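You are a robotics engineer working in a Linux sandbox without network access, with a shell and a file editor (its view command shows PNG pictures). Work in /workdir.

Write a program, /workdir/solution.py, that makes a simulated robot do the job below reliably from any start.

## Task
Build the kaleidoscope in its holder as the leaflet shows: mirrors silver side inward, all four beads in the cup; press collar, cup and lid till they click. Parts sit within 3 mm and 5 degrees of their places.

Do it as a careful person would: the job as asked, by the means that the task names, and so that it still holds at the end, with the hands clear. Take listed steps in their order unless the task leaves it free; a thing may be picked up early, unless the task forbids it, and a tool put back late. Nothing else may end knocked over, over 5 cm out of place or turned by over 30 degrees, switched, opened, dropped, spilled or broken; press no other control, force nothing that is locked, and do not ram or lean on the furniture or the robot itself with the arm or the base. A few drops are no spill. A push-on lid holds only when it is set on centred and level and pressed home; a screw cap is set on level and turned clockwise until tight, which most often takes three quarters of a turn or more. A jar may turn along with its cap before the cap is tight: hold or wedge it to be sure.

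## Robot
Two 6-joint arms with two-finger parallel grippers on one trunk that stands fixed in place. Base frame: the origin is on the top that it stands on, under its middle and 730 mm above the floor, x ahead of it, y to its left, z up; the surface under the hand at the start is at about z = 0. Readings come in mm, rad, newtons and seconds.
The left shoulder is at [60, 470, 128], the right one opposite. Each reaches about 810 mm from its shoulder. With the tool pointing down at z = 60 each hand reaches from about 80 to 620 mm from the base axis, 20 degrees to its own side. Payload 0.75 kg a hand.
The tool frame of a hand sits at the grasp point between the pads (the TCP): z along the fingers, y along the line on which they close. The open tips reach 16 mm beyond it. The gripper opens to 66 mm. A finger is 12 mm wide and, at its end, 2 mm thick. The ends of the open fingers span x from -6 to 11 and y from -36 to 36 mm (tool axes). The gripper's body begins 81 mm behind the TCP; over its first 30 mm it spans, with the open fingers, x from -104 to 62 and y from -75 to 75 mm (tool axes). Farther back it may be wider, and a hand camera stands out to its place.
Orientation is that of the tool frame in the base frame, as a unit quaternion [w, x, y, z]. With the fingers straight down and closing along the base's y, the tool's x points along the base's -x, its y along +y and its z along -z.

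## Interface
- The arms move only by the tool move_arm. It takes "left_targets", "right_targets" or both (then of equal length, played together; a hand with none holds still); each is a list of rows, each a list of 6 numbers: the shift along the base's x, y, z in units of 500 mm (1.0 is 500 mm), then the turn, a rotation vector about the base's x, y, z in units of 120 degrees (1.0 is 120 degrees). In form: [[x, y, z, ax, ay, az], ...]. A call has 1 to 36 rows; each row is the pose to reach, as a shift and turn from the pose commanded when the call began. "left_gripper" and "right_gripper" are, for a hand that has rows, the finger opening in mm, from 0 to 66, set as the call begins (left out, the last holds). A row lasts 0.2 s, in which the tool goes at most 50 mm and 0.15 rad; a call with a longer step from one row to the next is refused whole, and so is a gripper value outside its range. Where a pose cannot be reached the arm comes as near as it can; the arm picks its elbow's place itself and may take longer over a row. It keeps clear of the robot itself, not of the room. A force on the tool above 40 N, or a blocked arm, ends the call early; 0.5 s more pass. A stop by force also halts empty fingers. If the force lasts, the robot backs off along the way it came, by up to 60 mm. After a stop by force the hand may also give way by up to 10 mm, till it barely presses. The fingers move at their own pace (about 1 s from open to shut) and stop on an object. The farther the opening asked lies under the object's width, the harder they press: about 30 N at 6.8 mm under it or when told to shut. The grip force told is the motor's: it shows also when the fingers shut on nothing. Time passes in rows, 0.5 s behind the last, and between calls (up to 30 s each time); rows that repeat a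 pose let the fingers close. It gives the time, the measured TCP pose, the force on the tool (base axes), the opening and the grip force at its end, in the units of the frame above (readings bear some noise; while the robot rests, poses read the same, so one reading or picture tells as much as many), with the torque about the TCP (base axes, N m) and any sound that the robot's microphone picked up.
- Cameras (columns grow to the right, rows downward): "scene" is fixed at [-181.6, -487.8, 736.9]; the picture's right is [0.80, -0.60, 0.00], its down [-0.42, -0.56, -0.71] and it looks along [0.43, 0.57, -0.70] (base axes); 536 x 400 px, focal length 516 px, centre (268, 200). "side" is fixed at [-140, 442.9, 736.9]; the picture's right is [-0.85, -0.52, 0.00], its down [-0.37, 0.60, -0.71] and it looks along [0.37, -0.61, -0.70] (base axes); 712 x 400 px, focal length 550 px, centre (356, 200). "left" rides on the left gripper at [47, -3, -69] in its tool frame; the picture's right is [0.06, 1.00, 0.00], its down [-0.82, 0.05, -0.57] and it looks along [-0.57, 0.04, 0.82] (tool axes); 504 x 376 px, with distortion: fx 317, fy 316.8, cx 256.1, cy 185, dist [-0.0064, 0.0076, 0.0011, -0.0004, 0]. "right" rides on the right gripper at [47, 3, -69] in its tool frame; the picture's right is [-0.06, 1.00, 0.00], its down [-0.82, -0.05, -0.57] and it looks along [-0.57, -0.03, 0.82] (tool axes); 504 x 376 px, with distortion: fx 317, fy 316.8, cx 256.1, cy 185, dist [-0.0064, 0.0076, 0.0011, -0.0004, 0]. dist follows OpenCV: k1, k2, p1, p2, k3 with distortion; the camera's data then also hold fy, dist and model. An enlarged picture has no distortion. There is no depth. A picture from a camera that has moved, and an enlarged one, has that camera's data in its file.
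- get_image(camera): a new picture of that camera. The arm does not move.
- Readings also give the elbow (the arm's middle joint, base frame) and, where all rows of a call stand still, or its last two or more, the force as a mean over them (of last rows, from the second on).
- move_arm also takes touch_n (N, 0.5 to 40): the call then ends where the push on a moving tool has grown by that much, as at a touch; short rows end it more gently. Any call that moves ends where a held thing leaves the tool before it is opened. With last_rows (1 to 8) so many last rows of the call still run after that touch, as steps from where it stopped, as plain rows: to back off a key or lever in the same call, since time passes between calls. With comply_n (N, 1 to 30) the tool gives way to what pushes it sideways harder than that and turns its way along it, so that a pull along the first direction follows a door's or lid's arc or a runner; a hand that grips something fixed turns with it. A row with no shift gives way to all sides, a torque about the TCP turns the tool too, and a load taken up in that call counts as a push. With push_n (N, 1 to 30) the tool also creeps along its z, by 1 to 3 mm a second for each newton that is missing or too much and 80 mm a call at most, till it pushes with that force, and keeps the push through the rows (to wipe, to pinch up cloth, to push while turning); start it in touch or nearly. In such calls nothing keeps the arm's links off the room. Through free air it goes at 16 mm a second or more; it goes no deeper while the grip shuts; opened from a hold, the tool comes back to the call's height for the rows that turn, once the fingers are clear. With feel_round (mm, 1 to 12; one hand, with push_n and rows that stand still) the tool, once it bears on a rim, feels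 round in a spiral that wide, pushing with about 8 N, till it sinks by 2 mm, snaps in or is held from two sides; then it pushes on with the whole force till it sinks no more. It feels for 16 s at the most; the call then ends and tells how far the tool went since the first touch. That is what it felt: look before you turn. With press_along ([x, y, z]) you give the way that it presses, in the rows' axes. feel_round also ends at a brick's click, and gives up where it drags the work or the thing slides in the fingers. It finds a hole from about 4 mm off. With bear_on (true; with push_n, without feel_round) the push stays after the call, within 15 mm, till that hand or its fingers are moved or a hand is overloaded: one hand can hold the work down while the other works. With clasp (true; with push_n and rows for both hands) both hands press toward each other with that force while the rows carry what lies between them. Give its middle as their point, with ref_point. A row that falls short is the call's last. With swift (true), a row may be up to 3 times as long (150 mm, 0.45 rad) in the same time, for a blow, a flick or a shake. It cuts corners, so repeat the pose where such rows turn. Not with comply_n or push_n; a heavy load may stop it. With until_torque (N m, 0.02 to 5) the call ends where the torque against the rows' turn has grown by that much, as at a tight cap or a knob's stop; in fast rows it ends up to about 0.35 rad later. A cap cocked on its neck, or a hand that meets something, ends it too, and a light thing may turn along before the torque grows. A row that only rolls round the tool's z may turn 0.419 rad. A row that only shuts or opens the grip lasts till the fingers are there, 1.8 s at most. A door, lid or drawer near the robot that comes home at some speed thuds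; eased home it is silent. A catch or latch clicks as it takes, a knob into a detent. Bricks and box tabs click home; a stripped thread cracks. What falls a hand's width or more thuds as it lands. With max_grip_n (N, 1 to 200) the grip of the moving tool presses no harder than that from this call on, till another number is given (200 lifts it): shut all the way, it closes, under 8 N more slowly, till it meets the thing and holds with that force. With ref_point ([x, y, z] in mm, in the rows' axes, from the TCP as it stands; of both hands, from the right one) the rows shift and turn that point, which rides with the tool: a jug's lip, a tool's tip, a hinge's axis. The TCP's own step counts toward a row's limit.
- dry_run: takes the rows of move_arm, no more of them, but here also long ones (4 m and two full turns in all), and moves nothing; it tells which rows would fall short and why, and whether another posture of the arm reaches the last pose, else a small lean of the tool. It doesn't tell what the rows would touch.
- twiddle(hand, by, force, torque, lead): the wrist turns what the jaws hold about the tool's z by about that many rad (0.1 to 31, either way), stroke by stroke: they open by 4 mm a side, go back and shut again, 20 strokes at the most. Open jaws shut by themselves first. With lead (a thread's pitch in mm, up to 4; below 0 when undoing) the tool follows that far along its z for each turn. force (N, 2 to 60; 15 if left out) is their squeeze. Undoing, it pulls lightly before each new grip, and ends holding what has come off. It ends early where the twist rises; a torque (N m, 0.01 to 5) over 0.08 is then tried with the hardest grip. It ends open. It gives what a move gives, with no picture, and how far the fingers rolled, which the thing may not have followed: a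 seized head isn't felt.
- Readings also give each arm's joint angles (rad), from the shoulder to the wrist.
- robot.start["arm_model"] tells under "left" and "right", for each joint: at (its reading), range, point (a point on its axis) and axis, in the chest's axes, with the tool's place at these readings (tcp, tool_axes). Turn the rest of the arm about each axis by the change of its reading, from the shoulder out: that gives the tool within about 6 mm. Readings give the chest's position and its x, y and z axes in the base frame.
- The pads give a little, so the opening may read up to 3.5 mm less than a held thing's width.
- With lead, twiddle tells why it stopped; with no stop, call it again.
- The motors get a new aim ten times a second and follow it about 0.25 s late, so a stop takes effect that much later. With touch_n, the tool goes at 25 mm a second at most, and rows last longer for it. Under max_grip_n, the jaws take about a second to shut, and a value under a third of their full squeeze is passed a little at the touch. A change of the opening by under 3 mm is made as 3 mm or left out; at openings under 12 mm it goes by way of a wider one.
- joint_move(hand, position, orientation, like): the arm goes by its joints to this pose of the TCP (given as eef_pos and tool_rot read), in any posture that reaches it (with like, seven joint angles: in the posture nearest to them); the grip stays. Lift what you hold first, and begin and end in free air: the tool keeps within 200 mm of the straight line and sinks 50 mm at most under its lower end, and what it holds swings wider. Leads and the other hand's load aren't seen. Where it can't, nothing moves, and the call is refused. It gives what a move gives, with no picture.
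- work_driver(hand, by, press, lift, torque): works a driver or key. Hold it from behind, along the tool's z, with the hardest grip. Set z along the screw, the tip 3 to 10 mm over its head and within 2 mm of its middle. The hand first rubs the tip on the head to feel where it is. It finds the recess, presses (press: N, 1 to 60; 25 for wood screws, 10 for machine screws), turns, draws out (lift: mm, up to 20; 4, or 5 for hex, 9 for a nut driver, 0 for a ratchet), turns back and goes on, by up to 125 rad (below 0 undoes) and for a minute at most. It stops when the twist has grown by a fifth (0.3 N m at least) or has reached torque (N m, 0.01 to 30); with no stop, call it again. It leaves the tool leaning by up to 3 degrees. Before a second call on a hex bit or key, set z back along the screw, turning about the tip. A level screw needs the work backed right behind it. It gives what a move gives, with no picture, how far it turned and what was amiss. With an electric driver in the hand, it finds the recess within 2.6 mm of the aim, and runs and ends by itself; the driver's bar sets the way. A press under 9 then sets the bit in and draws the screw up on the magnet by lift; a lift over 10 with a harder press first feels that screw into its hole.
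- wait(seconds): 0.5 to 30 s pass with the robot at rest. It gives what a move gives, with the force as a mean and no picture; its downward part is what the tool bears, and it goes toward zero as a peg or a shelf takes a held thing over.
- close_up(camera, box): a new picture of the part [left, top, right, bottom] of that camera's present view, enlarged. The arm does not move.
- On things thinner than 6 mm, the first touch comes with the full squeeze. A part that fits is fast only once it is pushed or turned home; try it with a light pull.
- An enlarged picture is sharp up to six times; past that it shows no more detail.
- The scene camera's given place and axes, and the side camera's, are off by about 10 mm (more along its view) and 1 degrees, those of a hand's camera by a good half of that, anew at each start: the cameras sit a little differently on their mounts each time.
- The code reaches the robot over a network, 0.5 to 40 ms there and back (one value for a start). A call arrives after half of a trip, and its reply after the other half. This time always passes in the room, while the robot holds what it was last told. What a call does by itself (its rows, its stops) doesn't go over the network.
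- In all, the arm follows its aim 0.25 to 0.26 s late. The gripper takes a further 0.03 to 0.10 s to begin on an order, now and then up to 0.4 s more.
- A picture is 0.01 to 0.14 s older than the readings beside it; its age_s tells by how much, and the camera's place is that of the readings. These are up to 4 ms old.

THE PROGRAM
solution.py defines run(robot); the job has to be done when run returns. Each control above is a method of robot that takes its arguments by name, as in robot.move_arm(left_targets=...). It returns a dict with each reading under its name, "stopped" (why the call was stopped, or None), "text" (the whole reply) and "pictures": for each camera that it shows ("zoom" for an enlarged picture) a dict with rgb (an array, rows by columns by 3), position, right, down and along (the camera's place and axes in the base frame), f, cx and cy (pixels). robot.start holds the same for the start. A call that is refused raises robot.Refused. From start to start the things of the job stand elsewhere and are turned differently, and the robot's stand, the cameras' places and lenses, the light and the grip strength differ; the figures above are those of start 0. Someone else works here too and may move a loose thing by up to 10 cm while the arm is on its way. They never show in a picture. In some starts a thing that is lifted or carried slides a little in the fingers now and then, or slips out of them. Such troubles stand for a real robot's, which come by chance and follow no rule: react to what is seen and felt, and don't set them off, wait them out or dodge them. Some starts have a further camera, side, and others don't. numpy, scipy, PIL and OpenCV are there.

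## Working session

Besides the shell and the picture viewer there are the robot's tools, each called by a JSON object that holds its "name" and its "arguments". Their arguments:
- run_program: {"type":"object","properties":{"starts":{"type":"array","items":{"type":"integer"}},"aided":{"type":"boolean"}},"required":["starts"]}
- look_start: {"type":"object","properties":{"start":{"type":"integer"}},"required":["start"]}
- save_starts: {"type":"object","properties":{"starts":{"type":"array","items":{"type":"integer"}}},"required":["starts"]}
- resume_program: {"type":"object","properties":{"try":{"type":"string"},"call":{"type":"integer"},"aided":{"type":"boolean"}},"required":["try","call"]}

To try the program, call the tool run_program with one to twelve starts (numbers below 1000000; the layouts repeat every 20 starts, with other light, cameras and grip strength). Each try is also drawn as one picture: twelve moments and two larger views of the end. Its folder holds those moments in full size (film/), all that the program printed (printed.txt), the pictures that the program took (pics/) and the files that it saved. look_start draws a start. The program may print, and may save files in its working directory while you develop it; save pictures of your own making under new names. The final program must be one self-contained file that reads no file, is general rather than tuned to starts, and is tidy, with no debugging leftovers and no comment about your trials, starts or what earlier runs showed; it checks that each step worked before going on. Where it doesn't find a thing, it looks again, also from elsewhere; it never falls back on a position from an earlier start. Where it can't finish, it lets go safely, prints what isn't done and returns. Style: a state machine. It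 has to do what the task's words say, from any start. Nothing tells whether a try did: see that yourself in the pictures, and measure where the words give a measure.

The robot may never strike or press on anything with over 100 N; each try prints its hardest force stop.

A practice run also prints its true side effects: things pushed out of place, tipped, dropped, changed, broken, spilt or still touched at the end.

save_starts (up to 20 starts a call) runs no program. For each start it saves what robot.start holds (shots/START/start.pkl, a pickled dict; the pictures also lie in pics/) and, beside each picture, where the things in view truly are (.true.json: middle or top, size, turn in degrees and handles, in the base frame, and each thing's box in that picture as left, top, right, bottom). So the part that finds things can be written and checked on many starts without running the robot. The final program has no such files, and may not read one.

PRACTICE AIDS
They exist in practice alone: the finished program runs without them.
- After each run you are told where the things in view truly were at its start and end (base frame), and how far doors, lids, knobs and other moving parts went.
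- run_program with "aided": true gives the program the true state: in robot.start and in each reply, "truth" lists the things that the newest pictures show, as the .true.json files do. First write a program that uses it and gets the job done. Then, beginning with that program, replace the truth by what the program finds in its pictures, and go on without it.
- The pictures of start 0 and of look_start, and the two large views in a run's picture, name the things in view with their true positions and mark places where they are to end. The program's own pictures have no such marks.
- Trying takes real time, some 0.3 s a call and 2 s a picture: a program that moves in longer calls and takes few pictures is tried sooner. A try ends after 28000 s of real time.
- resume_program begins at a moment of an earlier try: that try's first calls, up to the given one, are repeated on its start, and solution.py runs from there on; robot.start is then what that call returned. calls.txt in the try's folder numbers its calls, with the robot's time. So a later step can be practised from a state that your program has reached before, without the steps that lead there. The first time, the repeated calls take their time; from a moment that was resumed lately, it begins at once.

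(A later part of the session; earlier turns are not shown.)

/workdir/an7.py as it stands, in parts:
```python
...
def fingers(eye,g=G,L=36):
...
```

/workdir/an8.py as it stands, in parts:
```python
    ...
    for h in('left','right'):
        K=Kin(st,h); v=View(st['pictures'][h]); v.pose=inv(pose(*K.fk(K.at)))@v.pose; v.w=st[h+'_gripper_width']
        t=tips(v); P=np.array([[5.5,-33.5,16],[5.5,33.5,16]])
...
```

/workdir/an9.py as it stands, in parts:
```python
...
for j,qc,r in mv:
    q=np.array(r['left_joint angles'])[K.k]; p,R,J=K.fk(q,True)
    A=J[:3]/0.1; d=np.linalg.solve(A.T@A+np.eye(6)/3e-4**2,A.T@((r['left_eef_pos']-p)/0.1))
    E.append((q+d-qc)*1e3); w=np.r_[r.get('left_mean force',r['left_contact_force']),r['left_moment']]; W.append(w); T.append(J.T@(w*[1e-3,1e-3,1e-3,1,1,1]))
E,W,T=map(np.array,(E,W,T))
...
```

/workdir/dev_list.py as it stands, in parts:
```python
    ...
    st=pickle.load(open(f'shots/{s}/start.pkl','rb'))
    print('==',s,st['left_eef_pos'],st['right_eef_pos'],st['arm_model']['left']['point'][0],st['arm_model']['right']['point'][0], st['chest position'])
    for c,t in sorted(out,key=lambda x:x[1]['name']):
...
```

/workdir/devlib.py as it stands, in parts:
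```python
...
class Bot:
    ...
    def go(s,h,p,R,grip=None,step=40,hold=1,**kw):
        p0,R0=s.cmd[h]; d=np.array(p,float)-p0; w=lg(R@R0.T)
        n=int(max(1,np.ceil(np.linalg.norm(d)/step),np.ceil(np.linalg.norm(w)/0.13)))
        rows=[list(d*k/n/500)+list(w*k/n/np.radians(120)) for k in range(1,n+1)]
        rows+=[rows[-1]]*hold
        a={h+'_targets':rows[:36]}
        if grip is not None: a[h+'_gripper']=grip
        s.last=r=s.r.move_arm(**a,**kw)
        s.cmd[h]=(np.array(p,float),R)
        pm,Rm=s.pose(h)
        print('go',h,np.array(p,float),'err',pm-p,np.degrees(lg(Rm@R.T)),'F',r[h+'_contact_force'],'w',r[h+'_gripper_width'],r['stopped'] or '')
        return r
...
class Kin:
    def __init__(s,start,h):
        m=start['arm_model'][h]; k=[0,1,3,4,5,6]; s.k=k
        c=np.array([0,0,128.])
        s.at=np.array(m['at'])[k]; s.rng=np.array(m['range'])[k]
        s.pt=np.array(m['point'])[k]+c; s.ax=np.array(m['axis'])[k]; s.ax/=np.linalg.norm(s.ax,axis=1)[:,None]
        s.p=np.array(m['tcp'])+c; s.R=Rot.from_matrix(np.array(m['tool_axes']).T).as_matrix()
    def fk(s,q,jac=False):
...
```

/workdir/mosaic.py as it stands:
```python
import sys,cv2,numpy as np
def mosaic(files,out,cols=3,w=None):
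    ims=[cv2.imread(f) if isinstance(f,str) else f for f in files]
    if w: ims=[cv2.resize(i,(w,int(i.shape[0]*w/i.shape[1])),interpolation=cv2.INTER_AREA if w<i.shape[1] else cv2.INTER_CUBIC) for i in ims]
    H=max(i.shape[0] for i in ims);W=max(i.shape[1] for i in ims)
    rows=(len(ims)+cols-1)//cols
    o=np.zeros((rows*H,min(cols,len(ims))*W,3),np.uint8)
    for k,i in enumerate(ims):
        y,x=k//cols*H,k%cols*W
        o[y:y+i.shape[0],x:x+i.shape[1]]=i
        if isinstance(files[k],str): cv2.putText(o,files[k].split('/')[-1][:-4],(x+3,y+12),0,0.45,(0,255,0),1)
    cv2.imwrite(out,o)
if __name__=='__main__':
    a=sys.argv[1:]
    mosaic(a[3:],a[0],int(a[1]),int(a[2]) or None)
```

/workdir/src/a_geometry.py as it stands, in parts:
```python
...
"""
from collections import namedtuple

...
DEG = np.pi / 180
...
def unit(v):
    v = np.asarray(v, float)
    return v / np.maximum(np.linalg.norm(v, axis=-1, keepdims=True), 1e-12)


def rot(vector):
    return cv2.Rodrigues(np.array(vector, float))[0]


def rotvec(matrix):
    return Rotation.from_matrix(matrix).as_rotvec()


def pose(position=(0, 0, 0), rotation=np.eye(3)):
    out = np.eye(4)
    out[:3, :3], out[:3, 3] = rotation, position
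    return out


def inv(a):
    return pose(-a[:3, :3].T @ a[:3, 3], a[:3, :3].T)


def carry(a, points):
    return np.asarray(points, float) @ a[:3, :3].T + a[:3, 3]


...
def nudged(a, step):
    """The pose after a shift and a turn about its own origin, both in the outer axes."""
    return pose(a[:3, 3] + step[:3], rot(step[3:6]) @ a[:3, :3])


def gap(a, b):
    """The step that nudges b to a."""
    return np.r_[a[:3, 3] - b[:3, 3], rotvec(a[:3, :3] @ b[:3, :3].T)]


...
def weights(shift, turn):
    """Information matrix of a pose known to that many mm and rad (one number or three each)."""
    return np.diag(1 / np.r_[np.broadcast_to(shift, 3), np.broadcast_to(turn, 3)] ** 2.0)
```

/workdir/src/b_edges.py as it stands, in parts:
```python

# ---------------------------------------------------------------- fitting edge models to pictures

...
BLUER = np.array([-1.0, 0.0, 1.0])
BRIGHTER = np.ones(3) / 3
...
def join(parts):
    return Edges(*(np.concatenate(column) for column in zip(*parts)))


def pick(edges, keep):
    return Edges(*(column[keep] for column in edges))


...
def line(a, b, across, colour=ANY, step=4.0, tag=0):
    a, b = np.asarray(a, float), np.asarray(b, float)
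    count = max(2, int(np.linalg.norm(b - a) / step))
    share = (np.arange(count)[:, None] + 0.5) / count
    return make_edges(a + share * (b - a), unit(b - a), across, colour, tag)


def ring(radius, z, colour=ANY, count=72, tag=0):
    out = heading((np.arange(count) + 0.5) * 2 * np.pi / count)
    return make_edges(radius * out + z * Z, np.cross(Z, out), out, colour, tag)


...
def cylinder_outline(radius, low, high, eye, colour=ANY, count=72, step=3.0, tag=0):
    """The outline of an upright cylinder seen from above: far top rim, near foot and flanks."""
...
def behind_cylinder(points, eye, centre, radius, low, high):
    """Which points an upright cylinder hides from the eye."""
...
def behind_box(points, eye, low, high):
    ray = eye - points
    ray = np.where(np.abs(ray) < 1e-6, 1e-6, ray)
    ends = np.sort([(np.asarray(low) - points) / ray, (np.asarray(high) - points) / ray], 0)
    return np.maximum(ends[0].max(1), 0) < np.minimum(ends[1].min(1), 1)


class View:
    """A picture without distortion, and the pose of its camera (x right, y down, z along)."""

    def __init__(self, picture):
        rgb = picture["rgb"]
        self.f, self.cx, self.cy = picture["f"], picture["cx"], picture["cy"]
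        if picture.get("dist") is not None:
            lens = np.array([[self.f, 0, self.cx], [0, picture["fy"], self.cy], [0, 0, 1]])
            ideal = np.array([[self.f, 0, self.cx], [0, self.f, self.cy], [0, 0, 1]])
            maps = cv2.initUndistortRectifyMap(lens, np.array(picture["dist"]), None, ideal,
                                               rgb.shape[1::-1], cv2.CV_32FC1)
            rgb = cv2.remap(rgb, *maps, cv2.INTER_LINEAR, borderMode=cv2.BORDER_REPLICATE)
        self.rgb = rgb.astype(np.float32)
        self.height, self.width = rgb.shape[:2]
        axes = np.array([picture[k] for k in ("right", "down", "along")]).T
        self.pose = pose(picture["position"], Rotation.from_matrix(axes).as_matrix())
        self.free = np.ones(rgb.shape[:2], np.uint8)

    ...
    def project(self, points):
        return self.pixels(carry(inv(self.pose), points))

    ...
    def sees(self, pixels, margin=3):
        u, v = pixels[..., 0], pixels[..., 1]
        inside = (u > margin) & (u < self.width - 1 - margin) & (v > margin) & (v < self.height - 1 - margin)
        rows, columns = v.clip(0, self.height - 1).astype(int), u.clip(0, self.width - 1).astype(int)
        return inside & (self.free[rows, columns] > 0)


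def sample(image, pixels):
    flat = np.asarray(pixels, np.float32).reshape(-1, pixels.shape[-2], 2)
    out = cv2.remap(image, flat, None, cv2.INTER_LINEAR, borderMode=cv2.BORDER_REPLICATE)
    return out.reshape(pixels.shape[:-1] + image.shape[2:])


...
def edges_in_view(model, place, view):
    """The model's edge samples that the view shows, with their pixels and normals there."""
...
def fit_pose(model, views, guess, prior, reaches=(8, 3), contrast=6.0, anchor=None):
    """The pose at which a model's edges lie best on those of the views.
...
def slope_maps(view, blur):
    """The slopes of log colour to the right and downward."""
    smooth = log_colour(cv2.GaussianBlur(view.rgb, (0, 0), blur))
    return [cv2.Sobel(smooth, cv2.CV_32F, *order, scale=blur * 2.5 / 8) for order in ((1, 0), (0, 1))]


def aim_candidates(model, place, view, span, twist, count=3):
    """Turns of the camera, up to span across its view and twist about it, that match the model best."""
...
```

```bash
cd /workdir && rm -f src/c_kit0.py.bak && mv src/c_kit0.py kit0.py && cat > src/c_kit.py <<'E'


# ---------------------------------------------------------------- the kit
# Kit axes: the origin is on the table under the holder, z is up and the mirror stands lie toward +y.

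BOARD_LOW, BOARD_HIGH = np.array([-120.0, -230.0, 0.0]), np.array([80.0, 230.0, 12.0])
MAT_LOW, MAT_HIGH = np.array([-112.5, -222.7, 12.0]), np.array([72.6, -46.4, 12.15])
BOARD_TOP = BOARD_HIGH[2]
HOLDER_RADIUS, HOLDER_TOP = 36.25, 38.0
TUBE_RADIUS, TUBE_BORE, TUBE_TOP = 25.15, 22.55, 103.9
STANDS = [np.array([30.0, y, BOARD_TOP]) for y in (75, 135, 195)]


def rectangle_sides(low, high):
    corners = np.array([[low[0], low[1], 0], [high[0], low[1], 0], [high[0], high[1], 0], [low[0], high[1], 0]])
    return zip(corners, np.roll(corners, -1, 0), (-Y, X, Y, -X))


def kit_edges(eye, capped=False):
    """Board, mat, holder and tube; a capped tube does not show its rim."""
    parts = []
    for a, b, out in rectangle_sides(BOARD_LOW, BOARD_HIGH):
        level = Z * (0 if (eye - a) @ out > 0 else BOARD_TOP)
        parts.append(line(a + level, b + level, out, BLUER, 5))
    for a, b, out in rectangle_sides(MAT_LOW, MAT_HIGH):
        parts.append(line(a + Z * MAT_HIGH[2], b + Z * MAT_HIGH[2], out, (BRIGHTER - BLUER) / 3, 4))
    flat = join(parts)
    hidden = behind_cylinder(flat.point, eye, (0, 0), HOLDER_RADIUS + 2, 0, HOLDER_TOP + 2)
    for stand in STANDS:
        hidden |= behind_box(flat.point, eye, stand - (12, 22, 12), stand + (12, 22, 24))
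    low = join([pick(flat, ~hidden), cylinder_outline(HOLDER_RADIUS, BOARD_TOP, HOLDER_TOP, eye, BRIGHTER)])
    low = pick(low, ~behind_cylinder(low.point, eye, (0, 0), TUBE_RADIUS + 2, 0, TUBE_TOP + 2))
    tube = cylinder_outline(TUBE_RADIUS, HOLDER_TOP + 4, TUBE_TOP, eye, -BLUER)
    edges = join([low, pick(tube, tube.tag != 1), ring(TUBE_BORE, TUBE_TOP, BLUER)])
    if capped:
        edges = pick(edges, ~behind_cylinder(edges.point, eye, (0, 0), 30, 86, 150))
    return edges


def search_kit(view):
    """The kit's pose in the view's outer axes, by a search over the reachable part of the table."""
    maps = slope_maps(view, max(2.0, 5.0 * view.f / np.linalg.norm(view.pose[:3, 3] - 200 * X)))
    places = np.stack(np.meshgrid(np.arange(90, 420, 8.0), np.arange(-240, 241, 8.0), [0.0]), -1).reshape(-1, 3)
    eye, found = view.pose[:3, 3] - 200 * X, []
    for yaw in np.arange(-180, 180, 3) * DEG:
        turn = rot(Z * yaw)
        edges = kit_edges(eye @ turn)
        edges = pick(edges, np.arange(len(edges.tag)) % 6 == 0)
        points = places[:, None] + edges.point @ turn.T
        pixels = view.project(points)
        middle = len(places) // 2
        along = unit(view.project(points[middle] + edges.along @ turn.T) - pixels[middle])
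        across = view.project(points[middle] + edges.across @ turn.T) - pixels[middle]
        normals = along[:, ::-1] * (1, -1)
        normals *= np.sign(np.sum(normals * across, 1))[:, None]
        change = sum(np.einsum("tnc,nc->tn", sample(m, pixels), edges.colour * normals[:, [k]]) for k, m in enumerate(maps))
        scores = np.sum(change.clip(-0.05, 0.3) * view.sees(pixels), 1)
        found.append((scores.max(), pose(places[scores.argmax()], turn)))
    found.sort(key=lambda item: -item[0])
    fits = [fit_pose(kit_edges, [view], guess, weights((30, 30, 12), (1.5 * DEG, 1.5 * DEG, 5 * DEG)), (12, 6, 3))
            for _, guess in found[:5]]
    return max(fits, key=lambda fit: fit.found)


# ---------------------------------------------------------------- the hand
# Tip axes: the tool's axes, with the origin midway between the ends of the fingers.

TIP = pose((3.1, 0, 16))
FINGER_OUTER = np.array([4.92, 1.8, 0.14]), np.array([0.2, 0.444, -1])
FINGER_INNER = np.array([-4.92, -0.09, -0.1]), np.array([-0.363, 0.102, -1])


def finger_corners(opening, side, outer, inner):
    """A finger's outline: back along its outer edge, the two corners of its end, back along its inner edge."""
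    corners = [FINGER_OUTER[0] + outer * FINGER_OUTER[1], FINGER_OUTER[0], FINGER_OUTER[0] * (1, 0, 1),
               FINGER_INNER[0], FINGER_INNER[0] + inner * FINGER_INNER[1]]
    return (np.array(corners) + Y * opening / 2) * (1, side, 1)


def finger_edges(opening):
    parts = []
    for side in (-1, 1):
        a, b, c, d, e = finger_corners(opening, side, 36, 50)
        parts += [line(a, b + 0.04 * (a - b), X, BRIGHTER, 1.0),
                  line(c + 0.1 * (d - c), d + 0.1 * (c - d), -side * Y, BRIGHTER, 0.4),
                  line(d + 0.06 * (e - d), e, -side * Y, BRIGHTER, 1.3)]
    return join(parts)


def fit_mount(views, opening, nominal):
    """The camera's true pose in tip axes, from the fingers, which stay dark in all views."""
    view = View(None, views[0], np.max([v.rgb for v in views], 0))
    view.pose = nominal
    edges = finger_edges(opening)
    _, pixels, normals = edges_in_view(lambda eye: edges, np.eye(4), view)
    points = edges.point if len(pixels) == len(edges.point) else edges_in_view(lambda eye: edges, np.eye(4), view)[0].point
    across, deep = np.arange(-15, 15.1, 0.75), np.arange(-24, 24.1, 1.5)
    shifts = np.stack(np.meshgrid(across, across, deep), -1).reshape(-1, 3) @ nominal[:3, :3].T
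    maps, scores = [m.mean(2) for m in slope_maps(view, 2.0)], []
    for some in np.array_split(shifts, 8):
        spots = view.project(some[:, None] + points[::3])
        scores.append(sum(sample(m, spots) * normals[::3, k] for k, m in enumerate(maps)).clip(-0.1, 0.5).sum(1))
    guess = pose(shifts[np.concatenate(scores).argmax()])
    fit = fit_pose(lambda eye: edges, [view], guess, weights(20, 0.5 * DEG), (6, 3, 2), anchor=np.eye(4))
    return inv(fit.pose) @ nominal, fit
E
cat > src/d_arm.py <<'E'


# ---------------------------------------------------------------- one arm

JOINTS = [0, 1, 3, 4, 5, 6]
FRICTION_BAND = np.array([2.4, 14.0, 7.0, 3.5, 4.5, 2.5]) * 1e-3


class Chain:
    """The arm as its motors read it, in the base frame."""

    def __init__(self, start, hand):
        model = start["arm_model"][hand]
        chest = pose(start["chest position"], np.array(start["chest axes"]).T)
        self.home = np.array(model["at"])[JOINTS]
        self.limits = np.array(model["range"])[JOINTS]
        self.points = carry(chest, np.array(model["point"])[JOINTS])
        self.axes = unit(np.array(model["axis"])[JOINTS] @ chest[:3, :3].T)
        self.tool = chest @ pose(model["tcp"], Rotation.from_matrix(np.array(model["tool_axes"]).T).as_matrix())

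    def forward(self, joints, end=np.eye(4)):
        """The pose of a frame fixed to the tool, and its slope with the joints."""
        link, axes, points = np.eye(4), np.empty((6, 3)), np.empty((6, 3))
        for j, (axis, point) in enumerate(zip(self.axes, self.points)):
            axes[j], points[j] = link[:3, :3] @ axis, link[:3, :3] @ point + link[:3, 3]
            turn = rot(axis * (joints[j] - self.home[j]))
            link = link @ pose(point - turn @ point, turn)
        place = link @ self.tool @ end
        return place, np.r_[np.cross(axes, place[:3, 3] - points).T, axes.T]


def solve_joints(forward, target, joints):
    """Newton's method; None where the target is out of reach."""
    scale = np.array([1, 1, 1, 200, 200, 200.0])
    for _ in range(40):
        place, slope = forward(joints)
        miss, slope = gap(target, place) * scale, slope * scale[:, None]
        if np.abs(miss).max() < 0.02:
            return joints
        step = np.linalg.solve(slope.T @ slope + 4 * np.eye(6), slope.T @ miss)
        joints = joints + step * min(1, 0.5 / np.abs(step).max())
    return None


class TrueArm:
    """Where the fingertips truly are in kit axes, learnt from pictures.

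    The terms are the stand's pose, the tip's pose on the wrist, and each joint's offset, sag and
    gain. What they leave over is taken as a smooth function of the joints.
    """

    SPREAD = np.r_[[20] * 3, np.array([1, 1, 4]) * DEG, [1.5] * 3, [0.4 * DEG] * 3,
                   [2.5 * DEG] * 6, [0.7 * DEG] * 6, [0.4 * DEG] * 6]
    REST = np.r_[[0.4] * 3, [0.12 * DEG] * 3] ** 2
    NOISE = np.r_[[0.12] * 3, [0.04 * DEG] * 3] ** 2
    REST_RANGE = np.array([0.25, 0.25, 0.4, 0.3, 0.4, 1.0])

    def __init__(self, chain, stand):
        self.chain, self.stand = chain, stand
        self.terms = np.zeros(30)
        self.seen, self.rest = [], np.zeros((0, 6))

    def base(self):
        return nudged(self.stand, self.terms[:6])

    def by_terms(self, joints):
        """The tip's pose, and its slopes with the joints and with the terms."""
        _, _, offset, sag, gain = self.terms.reshape(5, 6)
        lever, travel = self.chain.forward(joints)[1][2] / 300, joints - self.chain.home
        base = self.base()
        place, slope = self.chain.forward(joints + offset + sag * lever + gain * travel, nudged(TIP, self.terms[6:12]))
        place, slope = base @ place, np.kron(np.eye(2), base[:3, :3]) @ slope
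        by_stand = np.eye(6)
        by_stand[:3, 3:] = np.cross(np.eye(3), place[:3, 3] - base[:3, 3]).T
        return place, slope, np.c_[by_stand, np.kron(np.eye(2), place[:3, :3]), slope, slope * lever, slope * travel]

    def likeness(self, joints):
        known = np.array([seen[0] for seen in self.seen]).reshape(-1, 6)
        return np.exp(-0.5 * np.sum(((known - joints) / self.REST_RANGE) ** 2, 1))

    def forward(self, joints):
        place, slope, _ = self.by_terms(joints)
        return nudged(place, self.likeness(joints) @ self.rest), slope

    def learn(self, joints, place, info):
        spread = np.linalg.inv(info + weights(30, 0.1)) + np.diag(self.NOISE)
        self.seen = self.seen[:8] + self.seen[8:][-50:] + [(joints, place, spread)]
        together = np.kron([self.likeness(seen[0]) for seen in self.seen], np.diag(self.REST))
        for k, seen in enumerate(self.seen):
            together[6 * k:6 * k + 6, 6 * k:6 * k + 6] += seen[2]
        trust = np.linalg.inv(together)
        for _ in range(3 if len(self.seen) < 6 else 1):
            guesses = [self.by_terms(seen[0]) for seen in self.seen]
            miss = np.concatenate([gap(seen[1], guess[0]) for seen, guess in zip(self.seen, guesses)])
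            slope = np.concatenate([guess[2] for guess in guesses])
            step = np.linalg.solve(slope.T @ trust @ slope + np.diag(self.SPREAD ** -2.0),
                                   slope.T @ trust @ miss - self.terms / self.SPREAD ** 2)
            self.terms = self.terms + step
        self.rest = (trust @ (miss - slope @ step)).reshape(-1, 6) * self.REST


class Arm:
    """Moves one hand to true poses of its fingertips, against the friction of the joints."""

    def __init__(self, robot, hand):
        self.robot, self.hand = robot, hand
        self.chain = Chain(robot.start, hand)
        self.true = TrueArm(self.chain, np.eye(4))
        self.read(robot.start)
        self.command = self.chain.forward(self.joints)[0]
        self.lag = np.zeros(6)
        self.mount = inv(self.command @ TIP) @ View(robot.start["pictures"][hand]).pose
        self.sounds = []

    def read(self, reply):
        self.reply = reply
        joints = np.array(reply[self.hand + "_joint angles"])[JOINTS]
        place, slope = self.chain.forward(joints)
        miss = reply[self.hand + "_eef_pos"] - place[:3, 3]
        self.joints = joints + np.linalg.solve(slope[:3].T @ slope[:3] + 300.0 ** 2 * np.eye(6), slope[:3].T @ miss)
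        self.opening = reply[self.hand + "_gripper_width"]
        self.force = np.array(reply.get(self.hand + "_mean force", reply[self.hand + "_contact_force"]))

    def tip(self):
        return self.true.forward(self.joints)[0]

    def posture_for(self, target):
        """Joints that put the tip there, with the elbow up and the wrist not flipped, or None."""
        local = inv(self.true.base()) @ target
        wrist = local[:3, 3] - 216 * local[:3, 2] - self.chain.points[0]
        out = self.chain.points[4] - self.chain.points[0]
        seed = np.array([0, 0.4, 1.2, 0, 1.55, 0])
        seed[0] = self.chain.home[0] + self.chain.axes[0][2] * np.angle(complex(*wrist[:2]) / complex(*out[:2]))
        place, slope = self.chain.forward(seed)
        seed[5] = np.clip(Rotation.from_matrix(place[:3, :3].T @ local[:3, :3]).as_euler("ZYX")[0]
                          * np.sign(slope[3:, 5] @ place[:3, 2]), -3, 3)
        joints = solve_joints(self.true.forward, target, seed)
        if joints is None:
            return None
        joints[5] = (joints[5] + np.pi) % (2 * np.pi) - np.pi
        inside = np.all(joints > self.chain.limits[:, 0] + 0.08) and np.all(joints < self.chain.limits[:, 1] - 0.08)
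        return joints if inside and joints[2] > 0.55 and joints[4] > 0.25 else None

    def send(self, places, hold=1, **options):
        """Plays commanded poses of the TCP, split into calls; returns why it was stopped, if it was."""
        dense, last = [], self.command
        for place in places:
            step = gap(place, last)
            count = int(max(np.linalg.norm(step[:3]) / 45, np.linalg.norm(step[3:]) / 0.14)) + 1
            dense += [nudged(last, step * k / count) for k in range(1, count + 1)]
            last = place
        dense += [last] * hold
        while dense:
            steps = [gap(place, self.command) for place in dense[:36]]
            count = next((k for k, step in enumerate(steps) if np.linalg.norm(step[3:]) > 2), len(steps))
            rows = [(step / np.repeat([500, 120 * DEG], 3)).tolist() for step in steps[:count]]
            reply = self.robot.move_arm(**{self.hand + "_targets": rows}, **options)
            self.command, dense = dense[count - 1], dense[count:]
            self.read(reply)
            if reply["stopped"]:
                self.command, self.lag = self.chain.forward(self.joints)[0], np.zeros(6)
                return reply["stopped"]
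        return None

    def commanded_joints(self):
        joints = solve_joints(self.chain.forward, self.command, self.joints)
        return self.joints - self.lag if joints is None else joints

    def follow(self, postures, hold=1, **options):
        """Goes through the postures, leading each joint by its friction."""
        places, last = [], self.joints
        lead, way, run = self.commanded_joints() - self.joints + self.lag, np.zeros(6), np.zeros(6)
        for joints in postures:
            step = joints - last
            run = np.where(run * step < 0, 0, run) + step
            way = np.where(np.abs(run) > 0.4 * FRICTION_BAND, np.sign(run), way)
            lead = np.where(way != 0, way * FRICTION_BAND, lead.clip(-FRICTION_BAND, FRICTION_BAND))
            places.append(self.chain.forward(joints - self.lag + lead)[0])
            last = joints
        stopped = self.send(places, hold, **options)
        if not stopped:
            miss = self.joints - last
            self.lag += np.where((np.abs(run) > 1.5 * FRICTION_BAND) | (miss * way > 0), 0.6, 0.3) * miss
        return stopped

    def line_to(self, target, step=12.0, **options):
        start = self.tip()
        whole = gap(target, start)
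        count = int(max(np.linalg.norm(whole[:3]) / step, np.linalg.norm(whole[3:]) / 0.1)) + 1
        postures = [self.joints]
        for k in range(1, count + 1):
            postures.append(solve_joints(self.true.forward, nudged(start, whole * k / count), postures[-1]))
            if postures[-1] is None:
                return "out of reach"
        return self.follow(postures[1:], **options)

    def grip(self, opening, **options):
        return self.send([self.command], hold=5, **{self.hand + "_gripper": float(opening)}, **options)

    def picture(self, middle=None, size=None):
        """A view from the hand's camera; with a middle and a size in mm, a close-up of that spot."""
        camera = self.tip() @ self.mount
        if middle is None:
            view = View(self.robot.get_image(camera=self.hand)["pictures"][self.hand])
        else:
            whole = View(self.robot.start["pictures"][self.hand])
            whole.pose = camera
            shape = np.array([whole.width, whole.height], float)
            half = shape * np.clip(size * whole.f / carry(inv(camera), middle)[2] / whole.height, 1 / 6, 1) / 2
            centre = np.clip(whole.project(middle), half, shape - half)
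            box = np.r_[centre - half, centre + half].round().tolist()
            view = View(self.robot.close_up(camera=self.hand, box=box)["pictures"]["zoom"])
        view.pose = self.mount
        self.hide_fingers(view)
        view.pose = camera
        return view

    def hide_fingers(self, view, margin=0.7):
        for side in (-1, 1):
            corners = finger_corners(self.opening, side, 36, 62)
            corners += margin * np.array([[1, 0, 1], [1, 0, 1], [1, -side, 1], [0, -side, 0], [0, -side, 0]])
            outline = view.project(np.r_[corners, [corners[-1] + 150 * side * Y, corners[0] + 150 * side * Y]])
            cv2.fillPoly(view.free, [outline.round().astype(np.int32)], 0)

    def learn_from(self, view, capped=False):
        """Fits the kit in a view of this hand, and so corrects the view's pose and the arm's model."""
        def model(eye):
            return kit_edges(eye, capped)

        def attempt(camera, prior, reaches):
            view.pose = camera
            fit = fit_pose(model, [view], np.eye(4), prior, reaches)
            return fit, inv(fit.pose) @ camera

        expected, trained = view.pose, len(self.true.seen) >= 3
        tries = [attempt(expected, weights(3, 0.7 * DEG), (7, 3))] if trained else []
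        if not trained or tries[0][0].share < 0.55:
            view.pose = expected
            aims = aim_candidates(model, np.eye(4), view, (3 if self.true.seen else 10) * DEG, 5 * DEG)
            tries += [attempt(aim, weights(30, 5 * DEG), (14, 7, 3)) for aim in aims]
        fit, camera = max(tries, key=lambda item: item[0].found, default=(None, None))
        view.pose = expected
        if fit is None or fit.found < 60 or fit.share < 0.5:
            return None
        tip = camera @ inv(self.mount)
        about_tip = np.eye(6)
        about_tip[:3, 3:] = np.cross(tip[:3, 3], np.eye(3)).T
        self.true.learn(self.joints, tip, about_tip.T @ fit.info @ about_tip / 0.6 ** 2)
        view.pose = self.tip() @ self.mount
        return fit
E
python3 - <<'E'
s=open('/workdir/src/b_edges.py').read()
s=s.replace('''    def __init__(self, picture):
        rgb = picture["rgb"]''','''    def __init__(self, picture):
        rgb = picture["rgb"]''')
open('/workdir/src/b_edges.py','w').write(s)
s=open('/workdir/src/c_kit.py').read()
s=s.replace('''    view = View(None, views[0], np.max([v.rgb for v in views], 0))
    view.pose = nominal
    edges = finger_edges(opening)
    _, pixels, normals = edges_in_view(lambda eye: edges, np.eye(4), view)
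    points = edges.point if len(pixels) == len(edges.point) else edges_in_view(lambda eye: edges, np.eye(4), view)[0].point
''','''    view = copy.copy(views[0])
    view.rgb, view.pose, view.free = np.max([v.rgb for v in views], 0), nominal, np.ones_like(view.free)
    edges = finger_edges(opening)
    shown, _, normals = edges_in_view(lambda eye: edges, np.eye(4), view)
''').replace("points[::3])","shown.point[::3])")
open('/workdir/src/c_kit.py','w').write(s)
s=open('/workdir/src/a_geometry.py').read()
s=s.replace("from collections","import copy\nfrom collections")
open('/workdir/src/a_geometry.py','w').write(s)
E
sed -i 's/\[ab\]_\*/[a-y]_*/' dv.py
cat > t1.py <<'E'
from dv import *
for s in range(20):
    st=pickle.load(open(f'shots/{s}/start.pkl','rb')); o=[]
    for c in('scene','side'):
        t=time.time(); f=search_kit(View(st['pictures'][c])); o.append(f'{f.pose[:3,3].round()} {(rotvec(f.pose[:3,:3])/DEG).round(1)} n{f.found} {f.share:.2f} {time.time()-t:.1f}s')
    print(s,*o)
E
python3 t1.py
```

```text
0 [184.  -3. -10.] [ 1.1 -0.8  1. ] n520 0.80 3.9s [198. -18.  -2.] [-0.8 -1.   0.7] n465 0.77 3.6s
1 [183.  32. -10.] [-1.   1.  -0.2] n469 0.75 3.3s [182.  43.  -8.] [ 0.2 -0.   0.1] n535 0.87 3.7s
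2 [179.  26.  -4.] [-1.2  0.6  0.4] n526 0.82 3.3s [190.  41.   3.] [ 0.4  0.2 -0.3] n475 0.75 3.1s
3 [202.  40. -18.] [ 0.2 -0.1  0.7] n423 0.68 3.7s [186.  50.  -3.] [ 1.2 -0.1 -0.5] n550 0.84 3.7s
4 [193.  47. -22.] [-1.2 -0.3  0.7] n475 0.75 3.3s [168.  50.   4.] [0.3 0.5 0.6] n465 0.73 3.4s
5 [178.  44. -15.] [ 0.6 -0.2  0.6] n521 0.80 3.5s [184.  40. -22.] [-0.2  0.2 -0.5] n486 0.77 3.5s
6 [187.  48.  -6.] [-0.3 -0.3 -0.5] n453 0.75 3.6s [188.  70. -13.] [0.  0.4 0.5] n445 0.71 3.3s
7 [184.  29.   1.] [-0.6  0.3 -0.9] n462 0.74 3.6s [183.  50.  -4.] [ 0.5  0.3 -0.5] n522 0.80 3.5s
8 [200.  34. -25.] [-0.2 -0.2 -0.7] n439 0.71 3.5s [183.  39.  -6.] [-0.   0.1 -0.2] n524 0.81 3.6s
9 [179.   2. -16.] [ 0.2 -0.   0.5] n496 0.78 3.2s [199. -28.  -4.] [-0.9  0.1 -1.8] n360 0.58 3.4s
10 [172.  35. -12.] [ 0.2  0.9 -0.3] n452 0.72 3.3s [189.  60.   5.] [ 1.1 -0.6 -0.5] n537 0.82 3.2s
11 [199.  42.  15.] [ 0.8 -1.1  0.8] n466 0.73 3.4s [185.  39.  -9.] [-0.2  0.3  0.4] n570 0.87 3.8s
12 [193.  49.   9.] [-0.6  1.2 -1. ] n357 0.57 3.6s [196.  48.  -8.] [ 0.3 -1.  -0.3] n512 0.79 3.4s
13 [176.  61. -20.] [ 0.8  0.9 -0.1] n541 0.83 3.6s [185.  28.   4.] [-0.9 -0.4 -1. ] n527 0.83 3.6s
14 [186.  60. -17.] [0.7 0.2 0.6] n501 0.78 3.6s [190.  33.  -6.] [-0.7  0.1 -0.3] n572 0.88 3.6s
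15 [188.  33.  10.] [-1.3 -0.1 -0.4] n437 0.71 3.5s [172.  41.  -7.] [0.3 0.6 0.7] n488 0.78 3.8s
16 [201.  57.  16.] [ 1.1 -1.6 -0.3] n564 0.86 3.7s [182.  32. -16.] [ 0.   0.4 -0.5] n546 0.85 3.5s
17 [189.  52.  -5.] [-0.6  0.4  0.3] n505 0.80 3.3s [187.  50. -10.] [ 0.8 -0.2 -0.1] n558 0.85 3.3s
18 [211.  -7.  -8.] [-1.9 -1.6 -0.8] n466 0.75 3.3s [197.  57.  -3.] [ 0.5 -0.6  0.5] n498 0.77 3.6s
19 [161.  38. -17.] [-0.2  1.3 -0.9] n551 0.86 3.8s [194.  44.  -5.] [ 0.4 -0.8 -0.3] n540 0.83 3.6s
```

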